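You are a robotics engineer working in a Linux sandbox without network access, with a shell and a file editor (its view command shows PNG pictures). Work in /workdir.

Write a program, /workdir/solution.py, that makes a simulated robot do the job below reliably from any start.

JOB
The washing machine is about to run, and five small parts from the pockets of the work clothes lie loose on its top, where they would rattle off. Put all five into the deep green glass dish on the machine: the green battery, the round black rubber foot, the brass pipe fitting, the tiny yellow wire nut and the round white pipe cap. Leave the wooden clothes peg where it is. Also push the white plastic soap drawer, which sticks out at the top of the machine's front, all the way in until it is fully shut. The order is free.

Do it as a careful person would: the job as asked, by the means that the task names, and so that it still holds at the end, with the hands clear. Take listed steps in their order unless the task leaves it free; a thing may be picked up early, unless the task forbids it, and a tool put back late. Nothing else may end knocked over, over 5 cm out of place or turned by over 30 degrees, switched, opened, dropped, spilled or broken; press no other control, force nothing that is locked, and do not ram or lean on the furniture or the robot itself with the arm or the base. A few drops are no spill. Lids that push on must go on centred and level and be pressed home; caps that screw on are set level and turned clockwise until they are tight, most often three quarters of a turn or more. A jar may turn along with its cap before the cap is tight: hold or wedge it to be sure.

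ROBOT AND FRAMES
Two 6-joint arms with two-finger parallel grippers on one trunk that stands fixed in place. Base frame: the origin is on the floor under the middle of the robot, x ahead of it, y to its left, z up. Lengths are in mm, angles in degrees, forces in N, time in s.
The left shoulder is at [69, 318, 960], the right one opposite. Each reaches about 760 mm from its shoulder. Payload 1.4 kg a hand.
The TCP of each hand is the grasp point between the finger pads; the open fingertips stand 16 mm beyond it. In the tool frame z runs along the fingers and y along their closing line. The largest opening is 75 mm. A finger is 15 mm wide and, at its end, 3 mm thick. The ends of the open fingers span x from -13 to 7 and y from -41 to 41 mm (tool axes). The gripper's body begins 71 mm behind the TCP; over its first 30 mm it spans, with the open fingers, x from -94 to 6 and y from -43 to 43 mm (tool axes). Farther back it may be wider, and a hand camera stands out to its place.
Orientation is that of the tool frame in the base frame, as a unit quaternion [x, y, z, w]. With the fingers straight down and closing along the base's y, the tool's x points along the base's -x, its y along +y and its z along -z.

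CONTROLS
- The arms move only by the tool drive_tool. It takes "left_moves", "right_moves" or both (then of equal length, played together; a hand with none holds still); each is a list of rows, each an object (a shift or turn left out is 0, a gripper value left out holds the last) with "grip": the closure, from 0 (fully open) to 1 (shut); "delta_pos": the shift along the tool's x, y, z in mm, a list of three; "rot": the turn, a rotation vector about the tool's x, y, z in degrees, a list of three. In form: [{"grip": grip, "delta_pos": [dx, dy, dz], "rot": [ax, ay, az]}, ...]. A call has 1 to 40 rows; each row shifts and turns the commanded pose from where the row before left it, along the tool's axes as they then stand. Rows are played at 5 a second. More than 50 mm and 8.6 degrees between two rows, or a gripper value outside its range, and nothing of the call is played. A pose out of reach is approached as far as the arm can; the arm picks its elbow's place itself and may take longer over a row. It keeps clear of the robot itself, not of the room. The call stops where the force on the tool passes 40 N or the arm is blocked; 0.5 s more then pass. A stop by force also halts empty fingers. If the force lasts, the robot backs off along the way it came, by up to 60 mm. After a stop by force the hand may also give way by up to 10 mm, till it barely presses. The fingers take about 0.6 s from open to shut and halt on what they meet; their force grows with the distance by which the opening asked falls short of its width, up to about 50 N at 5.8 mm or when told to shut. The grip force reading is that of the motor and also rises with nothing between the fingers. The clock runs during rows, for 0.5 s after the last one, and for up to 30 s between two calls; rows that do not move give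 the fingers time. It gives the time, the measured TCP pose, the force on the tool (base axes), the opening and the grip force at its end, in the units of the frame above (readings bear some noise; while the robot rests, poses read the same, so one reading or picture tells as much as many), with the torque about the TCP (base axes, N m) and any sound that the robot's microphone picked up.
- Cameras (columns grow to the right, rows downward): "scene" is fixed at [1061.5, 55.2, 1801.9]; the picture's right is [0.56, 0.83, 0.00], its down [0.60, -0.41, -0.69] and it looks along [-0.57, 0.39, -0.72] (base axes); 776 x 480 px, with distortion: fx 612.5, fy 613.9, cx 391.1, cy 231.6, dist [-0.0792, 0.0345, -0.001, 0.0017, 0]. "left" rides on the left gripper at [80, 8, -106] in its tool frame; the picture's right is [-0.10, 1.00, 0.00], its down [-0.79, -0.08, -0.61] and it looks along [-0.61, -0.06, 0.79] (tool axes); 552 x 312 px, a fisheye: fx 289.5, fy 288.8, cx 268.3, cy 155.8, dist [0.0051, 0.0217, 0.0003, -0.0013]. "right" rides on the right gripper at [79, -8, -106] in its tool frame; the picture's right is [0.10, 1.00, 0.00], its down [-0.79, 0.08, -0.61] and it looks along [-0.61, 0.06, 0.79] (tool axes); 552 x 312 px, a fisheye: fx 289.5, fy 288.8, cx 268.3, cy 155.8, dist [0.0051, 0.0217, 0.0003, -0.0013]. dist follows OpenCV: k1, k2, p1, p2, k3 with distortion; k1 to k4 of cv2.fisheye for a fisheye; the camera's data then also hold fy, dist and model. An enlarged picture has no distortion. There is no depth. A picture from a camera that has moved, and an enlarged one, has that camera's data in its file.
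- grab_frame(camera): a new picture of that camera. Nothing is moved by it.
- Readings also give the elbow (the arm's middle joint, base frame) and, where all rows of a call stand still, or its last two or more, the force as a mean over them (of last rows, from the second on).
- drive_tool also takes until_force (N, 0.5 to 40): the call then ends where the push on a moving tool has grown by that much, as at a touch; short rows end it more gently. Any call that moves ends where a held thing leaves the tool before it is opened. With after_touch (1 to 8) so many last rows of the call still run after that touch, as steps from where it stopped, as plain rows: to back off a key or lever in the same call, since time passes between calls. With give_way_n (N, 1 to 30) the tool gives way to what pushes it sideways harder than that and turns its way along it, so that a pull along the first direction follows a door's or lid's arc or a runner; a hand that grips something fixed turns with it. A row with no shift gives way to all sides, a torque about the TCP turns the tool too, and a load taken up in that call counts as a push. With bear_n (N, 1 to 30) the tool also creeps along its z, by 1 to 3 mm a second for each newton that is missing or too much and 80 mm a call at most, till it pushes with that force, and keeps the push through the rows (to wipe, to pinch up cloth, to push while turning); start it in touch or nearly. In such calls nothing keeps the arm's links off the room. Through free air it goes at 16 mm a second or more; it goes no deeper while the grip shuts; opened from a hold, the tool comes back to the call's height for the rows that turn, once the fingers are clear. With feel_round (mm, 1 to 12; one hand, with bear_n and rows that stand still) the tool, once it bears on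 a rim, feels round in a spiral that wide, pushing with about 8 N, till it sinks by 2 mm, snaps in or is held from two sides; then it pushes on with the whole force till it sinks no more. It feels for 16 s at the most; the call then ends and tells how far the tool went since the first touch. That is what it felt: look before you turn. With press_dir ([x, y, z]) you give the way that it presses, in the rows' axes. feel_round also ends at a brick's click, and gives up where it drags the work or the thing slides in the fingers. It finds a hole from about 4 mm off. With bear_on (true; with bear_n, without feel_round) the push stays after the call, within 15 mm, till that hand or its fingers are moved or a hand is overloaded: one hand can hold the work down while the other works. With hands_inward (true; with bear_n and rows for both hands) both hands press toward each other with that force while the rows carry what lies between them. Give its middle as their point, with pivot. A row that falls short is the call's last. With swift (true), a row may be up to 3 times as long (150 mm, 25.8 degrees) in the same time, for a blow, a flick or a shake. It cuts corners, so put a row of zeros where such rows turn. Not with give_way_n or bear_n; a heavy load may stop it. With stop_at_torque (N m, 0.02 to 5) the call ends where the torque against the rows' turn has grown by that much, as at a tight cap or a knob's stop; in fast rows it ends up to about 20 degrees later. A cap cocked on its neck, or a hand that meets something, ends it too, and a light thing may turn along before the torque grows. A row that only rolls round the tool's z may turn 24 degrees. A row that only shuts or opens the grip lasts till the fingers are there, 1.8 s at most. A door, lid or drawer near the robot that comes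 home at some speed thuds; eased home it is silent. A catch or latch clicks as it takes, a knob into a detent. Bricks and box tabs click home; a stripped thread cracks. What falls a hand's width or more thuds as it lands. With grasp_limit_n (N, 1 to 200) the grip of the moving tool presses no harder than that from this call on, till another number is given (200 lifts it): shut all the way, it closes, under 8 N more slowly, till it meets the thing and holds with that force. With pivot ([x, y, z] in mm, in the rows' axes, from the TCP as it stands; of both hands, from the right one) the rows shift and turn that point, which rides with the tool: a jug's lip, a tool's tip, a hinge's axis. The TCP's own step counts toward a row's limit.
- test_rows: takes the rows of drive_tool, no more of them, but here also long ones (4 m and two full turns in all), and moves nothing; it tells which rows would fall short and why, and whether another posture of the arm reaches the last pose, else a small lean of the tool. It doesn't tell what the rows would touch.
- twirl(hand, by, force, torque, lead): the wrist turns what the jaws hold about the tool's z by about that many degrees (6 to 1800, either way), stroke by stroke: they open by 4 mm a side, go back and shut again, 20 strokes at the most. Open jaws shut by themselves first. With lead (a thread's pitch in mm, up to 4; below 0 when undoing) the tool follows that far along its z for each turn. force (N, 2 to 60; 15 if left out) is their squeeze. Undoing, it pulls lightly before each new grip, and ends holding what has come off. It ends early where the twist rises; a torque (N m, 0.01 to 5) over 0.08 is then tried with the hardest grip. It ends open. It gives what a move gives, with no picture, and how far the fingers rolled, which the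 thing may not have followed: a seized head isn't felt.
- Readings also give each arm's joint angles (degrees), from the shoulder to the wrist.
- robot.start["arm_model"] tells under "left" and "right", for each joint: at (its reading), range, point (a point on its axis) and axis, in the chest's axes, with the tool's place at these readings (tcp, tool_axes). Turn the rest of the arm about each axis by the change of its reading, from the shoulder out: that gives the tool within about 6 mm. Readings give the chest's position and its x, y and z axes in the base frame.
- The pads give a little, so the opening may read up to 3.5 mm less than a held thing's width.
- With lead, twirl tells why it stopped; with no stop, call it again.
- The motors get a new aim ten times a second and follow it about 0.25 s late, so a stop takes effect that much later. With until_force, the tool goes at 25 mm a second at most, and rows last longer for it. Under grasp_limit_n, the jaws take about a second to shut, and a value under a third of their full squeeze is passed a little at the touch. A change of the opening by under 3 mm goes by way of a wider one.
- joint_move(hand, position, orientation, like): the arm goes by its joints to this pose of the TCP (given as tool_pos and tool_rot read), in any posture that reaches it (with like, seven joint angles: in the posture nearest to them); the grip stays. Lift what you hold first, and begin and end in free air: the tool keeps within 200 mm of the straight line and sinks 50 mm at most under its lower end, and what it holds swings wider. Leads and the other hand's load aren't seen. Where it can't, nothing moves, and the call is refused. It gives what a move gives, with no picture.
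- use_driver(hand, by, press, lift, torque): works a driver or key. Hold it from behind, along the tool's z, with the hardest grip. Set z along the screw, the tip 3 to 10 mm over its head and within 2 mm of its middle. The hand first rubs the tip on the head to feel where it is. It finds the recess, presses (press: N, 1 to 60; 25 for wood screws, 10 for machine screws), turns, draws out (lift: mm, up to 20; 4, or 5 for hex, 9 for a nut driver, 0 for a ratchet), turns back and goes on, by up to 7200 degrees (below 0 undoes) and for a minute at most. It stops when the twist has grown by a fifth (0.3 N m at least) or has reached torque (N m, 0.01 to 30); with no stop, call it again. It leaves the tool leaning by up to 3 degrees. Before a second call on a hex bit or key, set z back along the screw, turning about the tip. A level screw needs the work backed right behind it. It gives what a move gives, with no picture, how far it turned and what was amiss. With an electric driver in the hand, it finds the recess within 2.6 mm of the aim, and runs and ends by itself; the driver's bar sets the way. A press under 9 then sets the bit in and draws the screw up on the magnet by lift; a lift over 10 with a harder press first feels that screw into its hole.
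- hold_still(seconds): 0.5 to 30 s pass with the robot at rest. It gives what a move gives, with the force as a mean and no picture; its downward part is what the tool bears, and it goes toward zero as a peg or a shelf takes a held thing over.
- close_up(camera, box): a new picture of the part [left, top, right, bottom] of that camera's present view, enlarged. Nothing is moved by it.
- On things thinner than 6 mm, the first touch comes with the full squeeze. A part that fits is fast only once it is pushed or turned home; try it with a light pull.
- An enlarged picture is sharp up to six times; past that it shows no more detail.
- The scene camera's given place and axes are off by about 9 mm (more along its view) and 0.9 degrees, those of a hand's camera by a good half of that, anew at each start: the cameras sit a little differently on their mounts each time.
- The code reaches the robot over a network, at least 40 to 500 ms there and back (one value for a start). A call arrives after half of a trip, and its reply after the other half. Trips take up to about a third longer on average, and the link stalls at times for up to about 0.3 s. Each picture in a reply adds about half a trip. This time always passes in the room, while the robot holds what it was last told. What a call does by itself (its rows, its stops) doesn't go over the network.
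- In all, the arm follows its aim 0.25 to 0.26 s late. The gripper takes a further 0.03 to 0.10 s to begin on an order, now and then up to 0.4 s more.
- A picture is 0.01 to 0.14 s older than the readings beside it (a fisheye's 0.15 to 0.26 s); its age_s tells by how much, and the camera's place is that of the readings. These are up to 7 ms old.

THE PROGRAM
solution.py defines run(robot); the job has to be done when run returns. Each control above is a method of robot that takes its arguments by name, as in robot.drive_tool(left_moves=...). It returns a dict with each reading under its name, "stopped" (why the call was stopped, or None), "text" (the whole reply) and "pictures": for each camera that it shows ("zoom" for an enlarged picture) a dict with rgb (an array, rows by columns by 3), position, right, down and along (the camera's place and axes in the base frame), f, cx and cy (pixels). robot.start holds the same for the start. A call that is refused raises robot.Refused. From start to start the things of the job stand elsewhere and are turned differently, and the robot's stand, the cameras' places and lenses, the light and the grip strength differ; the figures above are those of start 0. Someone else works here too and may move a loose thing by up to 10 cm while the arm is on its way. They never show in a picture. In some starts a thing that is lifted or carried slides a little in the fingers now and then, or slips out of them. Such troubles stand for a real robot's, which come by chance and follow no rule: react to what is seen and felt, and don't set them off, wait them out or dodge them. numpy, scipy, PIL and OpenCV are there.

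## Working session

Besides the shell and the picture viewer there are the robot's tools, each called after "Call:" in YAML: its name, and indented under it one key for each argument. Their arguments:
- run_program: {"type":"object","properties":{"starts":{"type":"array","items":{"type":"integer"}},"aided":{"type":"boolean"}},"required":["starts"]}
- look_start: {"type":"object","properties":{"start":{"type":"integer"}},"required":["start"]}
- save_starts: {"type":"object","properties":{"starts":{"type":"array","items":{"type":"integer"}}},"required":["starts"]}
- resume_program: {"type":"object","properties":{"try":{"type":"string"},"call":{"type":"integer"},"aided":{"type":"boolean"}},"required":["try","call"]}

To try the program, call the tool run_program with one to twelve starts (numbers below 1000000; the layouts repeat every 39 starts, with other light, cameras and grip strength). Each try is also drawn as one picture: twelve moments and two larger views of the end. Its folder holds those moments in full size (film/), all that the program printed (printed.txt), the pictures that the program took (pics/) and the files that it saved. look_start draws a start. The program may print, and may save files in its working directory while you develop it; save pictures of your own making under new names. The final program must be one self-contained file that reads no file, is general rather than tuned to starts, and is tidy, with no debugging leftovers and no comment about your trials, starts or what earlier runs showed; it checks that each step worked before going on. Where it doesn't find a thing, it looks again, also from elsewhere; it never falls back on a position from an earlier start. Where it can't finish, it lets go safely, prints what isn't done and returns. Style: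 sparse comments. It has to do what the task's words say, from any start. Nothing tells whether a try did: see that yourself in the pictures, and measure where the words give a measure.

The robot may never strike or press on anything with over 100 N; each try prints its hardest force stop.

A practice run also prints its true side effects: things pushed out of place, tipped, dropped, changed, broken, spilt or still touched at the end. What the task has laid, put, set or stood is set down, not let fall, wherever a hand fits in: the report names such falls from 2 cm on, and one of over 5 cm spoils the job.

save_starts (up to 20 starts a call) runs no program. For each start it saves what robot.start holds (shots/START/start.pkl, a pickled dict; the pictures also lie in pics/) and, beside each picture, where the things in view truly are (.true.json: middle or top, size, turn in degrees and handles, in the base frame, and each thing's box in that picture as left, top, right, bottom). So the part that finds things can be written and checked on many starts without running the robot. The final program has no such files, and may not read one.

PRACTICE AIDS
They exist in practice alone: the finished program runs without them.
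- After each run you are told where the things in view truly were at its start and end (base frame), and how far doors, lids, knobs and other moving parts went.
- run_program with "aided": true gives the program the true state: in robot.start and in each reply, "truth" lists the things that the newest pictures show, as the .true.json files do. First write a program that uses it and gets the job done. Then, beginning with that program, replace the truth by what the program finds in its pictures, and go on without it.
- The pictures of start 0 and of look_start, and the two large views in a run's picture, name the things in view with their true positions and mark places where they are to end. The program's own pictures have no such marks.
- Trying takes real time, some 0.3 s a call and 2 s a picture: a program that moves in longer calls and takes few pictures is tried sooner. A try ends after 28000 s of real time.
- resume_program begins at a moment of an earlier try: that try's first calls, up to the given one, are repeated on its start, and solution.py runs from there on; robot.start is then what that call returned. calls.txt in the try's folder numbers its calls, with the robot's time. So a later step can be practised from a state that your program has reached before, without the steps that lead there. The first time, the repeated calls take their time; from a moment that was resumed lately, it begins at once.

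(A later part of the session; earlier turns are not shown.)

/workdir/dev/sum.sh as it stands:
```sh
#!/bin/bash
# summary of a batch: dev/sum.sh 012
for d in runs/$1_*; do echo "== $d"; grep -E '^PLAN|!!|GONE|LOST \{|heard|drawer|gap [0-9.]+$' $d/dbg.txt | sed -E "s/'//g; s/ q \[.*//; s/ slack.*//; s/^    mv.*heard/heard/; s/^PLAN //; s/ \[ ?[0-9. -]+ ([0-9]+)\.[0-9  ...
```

```bash
cd /workdir && dev/sum.sh 013
```

```text
== runs/013_start42
 drawer view 94.5 0.20;push 94.5 right 0.6 t70 z801;heard: click;drawer short 5.5 True;nut right 0.1 t30 z871; gap 12.9;rel right 48.3 t36 z908;foot right 0.7 t38 z870; gap 28.4;rel right 64.9 t32 z920;battery right 1.0 t44 z867; gap 13.3;rel right 63.6 t36 z914;fitting right 2.2 t60 z868; gap 20.4;rel right 72.8 t36 z923;cap right 3.5 t54 z869; gap 28.9;rel right 74.7 t32 z929; drawer view 3.0 0.07;
== runs/013_start44
 drawer view 99.0 0.36;push 99.0 right 0.7 t70 z801;heard: click;drawer short 9.5 True;foot right 0.1 t30 z871; gap 28.2;rel right 91.2 t68 z941;fitting right 0.4 t38 z870; gap 18.1;rel right 98.1 t76 z941;nut right 0.8 t46 z870; gap 13.6;rel right 92.6 t64 z944;cap left 1.3 t54 z869; gap 28.7;rel left 99.6 t76 z947;battery right 7.8 t52 z866; gap 49.4;rel right 100.8 t80 z953; drawer view 4.5 0.10;
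== runs/013_start48
 drawer view 102.0 0.23;push 102.0 left 6.7 t60 lean -10 z803;heard: click;drawer short 7.7 True;fitting left 0.0 t22 z871; gap 19.6;rel left 75.4 t48 z923;cap left 0.0 t22 z871; gap 28.9;rel left 82.4 t44 z932;nut left 0.0 t22 z871; gap 13.9;rel left 72.7 t52 z926;foot left 0.2 t30 z871; gap 27.8;rel left 78.4 t52 z926;battery left 2.1 t56 z865; gap 13.6;rel left 77.8 t48 z932; drawer view 3.0 0.09;
== runs/013_start63
 drawer view 99.0 0.31;push 99.0 left 2.0 t70 z801;heard: click;drawer short 2.1 True;nut left 0.0 t22 z871; gap 13.4;rel left 63.0 t44 z920;cap left 0.0 t22 z871; gap 28.8;rel left 78.6 t48 z923;fitting left 0.0 t22 z871; gap 19.9;rel left 80.4 t40 z929;foot left 0.6 t38 z870; gap 28.3;rel left 83.8 t48 z932;battery left 8.5 t64 z864; gap 13.5;rel left 73.6 t48 z932; drawer view 6.0 0.12;
== runs/013_start65
 drawer view 99.0 0.38;push 99.0 right 0.6 t70 z801;heard: click;drawer short 2.8 True;battery right 0.2 t22 z868; gap 13.4;rel right 92.1 t72 z944;foot right 0.4 t38 z870; gap 28.2;rel right 101.0 t80 z947;fitting right 0.9 t48 z869; gap 20.2;rel right 104.9 t76 z947;nut right 17.9 t56 lean -30 z875; gap 9.0;rel right 85.3 t68 z947; drawer view 4.5 0.11;
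== runs/013_start72
 drawer view 102.0 0.31;push 102.0 right 1.0 t70 z801;heard: click;drawer short 3.0 True;battery right 0.1 t22 z868; gap 13.1;rel right 102.2 t76 z947;nut right 0.5 t42 z870; gap 12.1;rel right 98.3 t76 z950;foot right 0.6 t44 z870; gap 26.5;rel right 99.0 t80 z950;fitting right 1.4 t56 z873; gap 19.7;rel right 104.7 t84 z950;cap right 16.7 t78 lean 15 z871;look 29 right GONE [cap]; FOUND [] LOST {cap};!! things on the top are not where they were;cap right 16.7 t78 lean 15 z871;look 36 right GONE [cap]; gap 31.0;rel right 101.9 t84 z950; drawer view 3.0 0.11;
== runs/013_start75
 drawer view 100.5 0.33;push 100.5 right 0.6 t70 z801;heard: click;drawer short 4.6 True;foot right 0.4 t38 z870; gap 28.1;rel right 99.2 t72 z947;fitting right 0.5 t42 z870; gap 19.7;rel right 107.7 t80 z947;nut right 1.1 t50 z869; gap 11.6;rel right 95.1 t76 z947;cap right 1.8 t60 z868; gap 28.7;rel right 101.3 t76 z950;battery right 3.9 t52 z866; gap 13.0;rel right 103.4 t84 z950; drawer view 3.0 0.11;
== runs/013_start77
 drawer view 99.0 0.30;push 99.0 right 0.6 t70 z801;heard: click;drawer short 1.7 True;foot right 0.1 t30 z871; gap 27.0;rel right 92.2 t68 z941;battery right 0.2 t30 z868; gap 13.3;rel right 94.0 t72 z941;fitting right 0.4 t38 z870; gap 19.3;rel right 99.0 t68 z944;nut right 0.9 t48 z869; gap 14.1;rel right 95.0 t72 z944;cap right 2.0 t62 z867; gap 28.9;rel right 100.8 t72 z947; drawer view 3.0 0.15;
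```

```bash
cd /workdir && wc -l src/*.py dev/*.py && cat src/a_geometry.py src/b_vision.py
```

```text
  175 src/a_geometry.py
  166 src/b_vision.py
  400 src/c_world.py
  153 src/d_plans.py
  105 src/e_arm.py
  288 src/f_job.py
   51 dev/base.py
    5 dev/build.py
   17 dev/col.py
  111 dev/collect010.py
   32 dev/dbg.py
   21 dev/kin.py
   33 dev/lib.py
   16 dev/ov.py
   11 dev/reach.py
   25 dev/shape.py
   10 dev/sheet.py
    9 dev/show.py
    8 dev/t.py
   10 dev/t1.py
    7 dev/t10.py
   16 dev/t11.py
    9 dev/t12.py
   10 dev/t13.py
   27 dev/t2.py
   26 dev/t3.py
   19 dev/t4.py
   13 dev/t5.py
   20 dev/t6.py
   28 dev/t7.py
   18 dev/t8.py
   24 dev/t9.py
   15 dev/top.py
 1878 total
"""Put five loose parts into the dish on a washing machine and shut its soap drawer.

Outlines of the known shapes are fitted to every picture. One filter keeps the places of the things
together with the errors of the cameras and of the arms. Lengths are in mm, angles in degrees.
"""
from collections import Counter, namedtuple
from itertools import product

import cv2
import numpy as np
from scipy.spatial.transform import Rotation

UP = np.array([0.0, 0.0, 1.0])

# The machine's frame: origin in the middle of the top's front edge, x into the machine, z up.
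TOP, DEPTH, WIDTH = 850.0, 550.0, 600.0
PANEL = np.array([[0.0, 90.0, -130.0], [14.0, 290.0, -28.0]])
HANDLE = np.array([[-26.0, 130.0, -110.0], [0.0, 250.0, -88.0]])
DRAWER_WAY = np.array([[-220.0, 80.0, -130.0], [30.0, 300.0, 0.0]])
BODY = np.array([[0.0, -WIDTH / 2, -TOP], [DEPTH, WIDTH / 2, 0.0]])
# Kept clear of: the controls, the door, the sink beside the machine and the wall behind it.
KEEP_OUT = np.array([[[-28, -300, -TOP], [0, 45, -38]], [[-75, -300, -TOP], [0, 300, -150]],
                     [[-60, 380, -TOP], [600, 1000, 70]], [[560, -1000, -TOP], [900, 1000, 1000]]])
DISH_FOOT, DISH_RIM, DISH_HEIGHT, DISH_WALL = 50.0, 60.0, 85.0, 4.0
PARTS = ("battery", "foot", "fitting", "nut", "cap")
NAMES = {"battery": "battery", "foot": "rubber foot", "fitting": "pipe fitting", "nut": "wire nut",
         "cap": "pipe cap", "drawer": "soap drawer"}

SHOULDERS = {"left": np.array([60.0, 300.0, 960.0]), "right": np.array([60.0, -300.0, 960.0])}
TRUNK = np.array([[[-62, -422, 0], [182, 422, 897]], [[5, -350, 0], [120, -250, 1010]], [[5, 250, 0], [120, 350, 1010]]])
JOINT_AXES = (2, 1, 1, 1, 0, 2)
LINKS = np.array([[20, 0, 0], [0, 0, 264], [-60, 0, 245], [0, 0, 73.9], [0, 0, 0], [44, 0, 166.3]])
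JOINT_RANGE = np.array([[-145, -80, 34, -87, -85, -116], [145, 115, 172, 87, 85, 116]])


class Trouble(Exception):
    """A step could not be done."""


class Moved(Trouble):
    """Something is no longer where the plan took it to be."""


def norm(v):
    return np.linalg.norm(v, axis=-1)


def unit(v):
    return v / (norm(v)[..., None] + 1e-12)


def ramp(v, zero, one):
    return np.clip((v - zero) / (one - zero), 0, 1)


def bearing(v):
    return np.degrees(np.arctan2(v[..., 1], v[..., 0]))


def turn(axis, angle):
    c, s = np.cos(np.radians(angle)), np.sin(np.radians(angle))
    i, j = (axis + 1) % 3, (axis + 2) % 3
    m = np.zeros(np.shape(angle) + (3, 3))
    m[..., axis, axis] = 1
    m[..., i, i], m[..., j, j], m[..., i, j], m[..., j, i] = c, c, -s, s
    return m


def twist(vector):
    return cv2.Rodrigues(np.radians(vector))[0]


def chain(side, q):
    """The ends of the arm's links, the TCP last, and the tool's axes."""
    points, axes = [SHOULDERS[side]], np.eye(3)
    for axis, angle, link in zip(JOINT_AXES, q, LINKS):
        axes = axes @ turn(axis, angle)
        points.append(points[-1] + axes @ link)
    return points, axes


def forward(side, q):
    points, axes = chain(side, q)
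    return points[-1], axes


def inverse(side, place, axes):
    """Joint angles for one tool pose or many; out of reach, the tool falls short."""
    upper, fore, crook = LINKS[1, 2], norm(LINKS[2]), np.arctan2(-LINKS[2, 0], LINKS[2, 2])
    wrist = place - axes @ LINKS[5] - SHOULDERS[side]
    swing = bearing(wrist)
    local = turn(2, -swing) @ axes
    pitch = np.arctan2(local[..., 0, 2], local[..., 2, 2]) % (2 * np.pi)
    out = norm(wrist[..., :2]) - LINKS[0, 0] - LINKS[3, 2] * np.sin(pitch)
    up = wrist[..., 2] - LINKS[3, 2] * np.cos(pitch)
    bend = np.arccos(np.clip((out**2 + up**2 - upper**2 - fore**2) / (2 * upper * fore), -1, 1))
    bend = np.maximum(bend, np.radians(JOINT_RANGE[0, 2]) - crook)
    shoulder = np.arctan2(out, up) - np.arctan2(fore * np.sin(bend), upper + fore * np.cos(bend))
    elbow = bend + crook
    yaw = -np.arcsin(np.clip(local[..., 1, 2], -1, 1))
    roll = np.arctan2(local[..., 1, 0], local[..., 1, 1])
    return np.degrees(np.stack([np.radians(swing), shoulder, elbow, pitch - shoulder - elbow, yaw, roll], -1))


def corners(box):
    return np.array(list(product(*np.transpose(box))), float)


def rings(*levels, count=24):
    a = np.arange(count) * 2 * np.pi / count
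    return np.vstack([np.stack([r * np.cos(a), r * np.sin(a), np.full(count, z)], -1) for r, z in levels])


def finger_section(z):
    """The least x of a finger at the tool's z, and how far its two faces stand out from the opening."""
    levels = [-62, -51, -46, -36, -15, 16]
    return (np.interp(z, levels, [-95, -95, -70, -49, -31, -4]), (16 - z) * 0.057,
            np.interp(z, levels, [32, 32, 31, 24, 12, 3]))


def finger(gap, sign, *levels):
    points = []
    for z in levels:
        back, inner, outer = finger_section(z)
        points += [(x, sign * (gap / 2 + y), z) for x in (back, 7) for y in (inner, outer)]
    return np.array(points)


def hand_points(side, gap):
    """Points on the outside of a hand: fingers, body, camera and its stalk."""
    levels = (16, 9, 2, -5, -12, -19, -26, -33, -38, -42, -46, -48.5, -51, -62)
    body = list(product(np.linspace(-95, 7, 5), np.linspace(-43, 43, 5), (-64, -86)))
    camera = corners([[75, -11, -133], [97, 11, -111]]) + [0, 8 if side == "left" else -8, 0]
    stalk = [(x, 0, -116) for x in range(0, 75, 12)]
    return np.vstack([finger(gap, -1, *levels), finger(gap, 1, *levels), body, camera, stalk])


def posed(points, place, axes):
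    return points @ np.swapaxes(axes, -1, -2) + place[..., None, :]


def attitude(heading, tilt, lean=0.0):
    """Tool axes with the fingers tilted from straight down toward a heading, then leant sideways."""
    return turn(2, heading) @ turn(0, lean) @ turn(1, 180 - tilt)


def grid(*values):
    return [v.ravel() for v in np.meshgrid(*values)]


# Convex pieces of each thing as it stands, with what its outline is told by (None: not measured).
SHAPES = {
    "dish": [(rings((DISH_FOOT, 0), (DISH_RIM - 0.5, DISH_HEIGHT), count=40), "dish")],
    "fitting": [(rings((10.4, 0), (10.4, 36)), "fitting"), (rings((14.5, 12), (14.5, 24)), None)],
    "nut": [(rings((7.8, 0), (4.4, 22)), "nut")],
    "foot": [(rings((14.8, 0), (11.8, 26)), "black")],
    "battery": [(rings((7.1, 0), (7.1, 34.5)), "battery"), (rings((7.1, 34.5), (7.1, 49)), "edge")],
    "cap": [(rings((14.8, 0), (14.8, 22)), "edge"), (rings((14.5, 22)), "face")],
    "peg": [(corners([[-36, -5.5, 0], [36, 5.5, 9.5]]), "peg")],
}


class Thing:
    def __init__(self, name, lying=False):
        self.name, self.lying = name, lying
        self.long = lying or name == "peg"
        self.pieces = SHAPES[name]
        if lying:
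            tip = turn(1, 90 + {"nut": 9, "foot": 6.5}.get(name, 0))
            points = np.vstack([v for v, _ in self.pieces]) @ tip.T
            shift = np.array([(points[:, 0].max() + points[:, 0].min()) / 2, 0, points[:, 2].min()])
            shift[2] += 2.5 * (name == "fitting")
            self.pieces = [(v @ tip.T - shift, look) for v, look in self.pieces]
        self.points = np.vstack([v for v, _ in self.pieces])
        self.half_length, self.radius, self.height = self.points.max(0)


# Hue range and the saturations at which a colour begins to count and counts in full.
COLOURS = {"dish": (74, 124, 0.06, 0.14), "battery": (130, 178, 0.15, 0.3), "nut": (43.5, 60, 0.35, 0.55),
           "fitting": (31, 43, 0.45, 0.62), "peg": (20, 34, 0.26, 0.38)}
FINGER_OUTLINE = np.array([[5.2, 7.4, -8], [5.4, 2.8, 16], [5, 0, 16], [-3.8, -0.3, 16], [-27, 0.3, -8]])


def sample(image, uv):
    flat = np.asarray(uv, np.float32).reshape(-1, uv.shape[-2], 2)
    values = cv2.remap(image, flat, None, cv2.INTER_LINEAR, borderMode=cv2.BORDER_REPLICATE)
    return values.reshape(uv.shape[:-1] + image.shape[2:])


class View:
    """A picture with its camera's data and the arms' readings at that time."""

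    def __init__(self, picture, side, joints, gaps):
        self.picture, self.side, self.joints, self.gaps = picture, side, joints, gaps
        self.position = np.array(picture["position"], float)
        self.axes = np.array([picture[k] for k in ("right", "down", "along")], float).T
        self.focus = np.array([picture["f"], picture.get("fy", picture["f"])])
        self.centre = np.array([picture["cx"], picture["cy"]]) - 0.5
        self.rgb = cv2.GaussianBlur(np.asarray(picture["rgb"], np.float32), (0, 0), 0.7)
        self.size = np.array(self.rgb.shape[1::-1])
        grey = self.rgb.mean(2)
        pale = self.rgb.min(2) >= 0.72 * self.rgb.max(2)
        pale = pale if pale.any() else ~pale
        white = np.median(self.rgb[pale & (grey >= np.percentile(grey[pale], 65))], 0)
        self.rgb /= np.maximum(white, 1)
        self.hue, self.saturation, self.value = cv2.split(cv2.cvtColor(self.rgb, cv2.COLOR_RGB2HSV))
        plain = cv2.morphologyEx(self.rgb.mean(2), cv2.MORPH_OPEN, np.ones((3, 3)))
        slope = np.dstack(np.gradient(np.log(cv2.GaussianBlur(plain, (0, 0), 0.8) + 0.05))[::-1])
        texture = cv2.medianBlur(np.minimum(norm(slope) * 4000, 255).astype(np.uint8), 31) / np.float32(4000)
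        self.slope = np.dstack([slope, texture])
        self.maps = {}
        if side:
            place, axes = forward(side, joints[side])
            self.mount = (self.position - place) @ axes, axes.T @ self.axes

    def likeness(self, look):
        if look not in self.maps:
            if look == "black":
                like = ramp(self.value, 0.36, 0.22) * ramp(self.saturation * self.value, 0.1, 0.05)
            elif look == "pale":
                like = ramp(self.value, 0.2, 0.32) * ramp(self.saturation, 0.26, 0.16)
            else:
                low, high, faint, full = COLOURS[look]
                like = (ramp(self.hue, low - 3, low) * ramp(self.hue, high + 3, high)
                        * ramp(self.saturation, faint, full) * ramp(self.saturation * self.value, 0.025, 0.05))
            self.maps[look] = like.astype(np.float32)
        return self.maps[look]

    def project(self, local):
        model, k = self.picture.get("model"), self.picture.get("dist")
        if model == "fisheye":
            angle = np.arctan2(norm(local[..., :2]), local[..., 2])
            xy = unit(local[..., :2]) * (angle * np.polyval([*k[::-1], 1], np.minimum(angle, 1.4) ** 2))[..., None]
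        else:
            xy = local[..., :2] / np.maximum(local[..., 2:], 20)
            if model == "radial":
                x, y = np.clip(xy[..., 0], -1, 1), np.clip(xy[..., 1], -1, 1)
                r2 = x * x + y * y
                skew = [2 * k[2] * x * y + k[3] * (r2 + 2 * x * x), k[2] * (r2 + 2 * y * y) + 2 * k[3] * x * y]
                xy = xy * np.polyval([k[4], k[1], k[0], 1], r2)[..., None] + np.stack(skew, -1)
        return self.centre + self.focus * xy

    def ray(self, uv):
        xy = np.zeros(2)
        for _ in range(60):
            xy += (uv - self.project(np.append(xy, 1) * 100)) / self.focus
        return np.append(xy, 1)

    def inside(self, uv):
        return np.all((uv > 2) & (uv < self.size - 3), -1)

    def edge(self, uv, normal, full=0.012):
        slope = sample(self.slope, uv)
        across = np.abs(np.sum(slope[..., :2] * normal, -1))
        along = np.abs(slope[..., 0] * normal[..., 1] - slope[..., 1] * normal[..., 0])
        return ramp(across - 1.5 * along - slope[..., 2], 0, full)

    def evidence(self, uv, normal, looks, step, colourless):
        """How much each outline point looks like its thing's rim; an edge of any colour counts for less."""
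        result = colourless * np.max([self.edge(uv + normal * step * k, normal, 0.025) for k in (-0.3, 0.3)], 0)
        for look in set(looks):
            at, n = uv[..., looks == look, :], normal[looks == look]
            if look in ("edge", "face"):
                value = np.max([self.edge(at + n * step * k, n) for k in (-0.3, 0, 0.3)], 0)
                value *= sample(self.likeness("pale"), at - n * step)
            elif look == "finger":
                inner, outer = sample(self.value, at - n * step), sample(self.value, at + n * step)
                value = ramp(outer / (inner + 0.02), 1.2, 1.7) * ramp(inner, 0.7, 0.5)
            else:
                like = self.likeness(look)
                value = np.maximum(sample(like, at - n * step) - sample(like, at + n * step), 0)
            result[..., looks == look] = np.maximum(result[..., looks == look], value)
        return result

    def snap(self, uv, normal, looks, reach):
        """The nearest strong edge along each normal, and whether there is one."""
        steps = np.arange(-reach - 1, reach + 1.01, 0.5)
        line = uv + steps[:, None, None] * normal
        strength = norm(np.gradient(sample(self.rgb, line), axis=0))
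        merit = strength * ramp(self.evidence(line, normal, looks, 2.0, 0.15), 0.05, 0.4)
        merit *= np.exp(-0.5 * (steps[:, None] / reach) ** 2)
        peak = (strength[1:-1] >= strength[:-2]) & (strength[1:-1] >= strength[2:])
        merit = merit[1:-1] * peak
        best, each = merit.argmax(0) + 1, np.arange(len(uv))
        a, b, c = (strength[best + k, each] for k in (-1, 0, 1))
        offset = steps[best] + 0.25 * np.clip((a - c) / np.minimum(a - 2 * b + c, -1e-9), -1, 1)
        return uv + normal * offset[:, None], merit.max(0) > 0.004


def outline(pieces, eye, count=48):
    """Points on the silhouette of convex pieces seen from eye, with tangents and looks."""
    along = unit(np.vstack([v for v, _ in pieces]).mean(0) - eye)
    right = unit(np.cross(along, [0.3, 0.5, 0.8]))
    axes = np.stack([right, np.cross(along, right), along], 1)

    def flat(points):
        local = (points - eye) @ axes
        return (1000 * local[:, :2] / np.maximum(local[:, 2:], 1)).astype(np.float32)

    hulls = [v[cv2.convexHull(flat(v), returnPoints=False)[:, 0]] for v, _ in pieces]
    total = sum(norm(np.roll(h, -1, 0) - h).sum() for h, (_, look) in zip(hulls, pieces) if look)
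    points, tangents, looks = [], [], []
    for hull, (_, look) in zip(hulls, pieces):
        if look is None:
            continue
        sides = np.roll(hull, -1, 0) - hull
        ends = np.cumsum(norm(sides))
        at = np.arange(0.5, count * ends[-1] / total) * total / count
        i = np.searchsorted(ends, at)
        found = hull[i] + unit(sides[i]) * (at - ends[i] + norm(sides[i]))[:, None]
        shown = np.ones(len(found), bool)
        for other, (_, other_look) in zip(hulls, pieces):
            if other is not hull and "face" not in (look, other_look):
                cover = flat(other)
                shown &= [cv2.pointPolygonTest(cover, tuple(map(float, p)), False) < 0 for p in flat(found)]
        points.append(found[shown])
        tangents.append(unit(sides[i])[shown])
        looks += [look] * shown.sum()
    return np.vstack(points), np.vstack(tangents), np.array(looks)


def finger_edges(gap):
    """The outline of both fingertips as a hand's camera sees them."""
    points, tangents = [], []
    for sign in (-1, 1):
        line = (FINGER_OUTLINE + [0, gap / 2, 0]) * [1, sign, 1]
        for a, b, count in zip(line, line[1:], (6, 6, 3, 6)):
            points += [a + (b - a) * t for t in np.linspace(0.2, 0.85, count)]
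            tangents += [-sign * unit(b - a)] * count
    return np.array(points), np.array(tangents), np.array(["finger"] * len(points))


def top_edges(eye, count=16):
    """Those edges of the machine's top that stand against what is behind them."""
    ring = np.array([[1.5, 1.5 - WIDTH / 2, -1.5], [1.5, WIDTH / 2 - 1.5, -1.5],
                     [DEPTH - 1.5, WIDTH / 2 - 1.5, -1.5], [DEPTH - 1.5, 1.5 - WIDTH / 2, -1.5]])
    sides = np.roll(ring, -1, 0) - ring
    points = (ring[:, None] + np.linspace(0.04, 0.96, count)[:, None] * sides[:, None]).reshape(-1, 3)
    tangents = np.repeat(unit(sides), count, 0)
    far = np.sum(np.cross(tangents, UP) * unit(eye - points), -1) > 0.05
    return points[far], tangents[far], np.array(["edge"] * far.sum())
```

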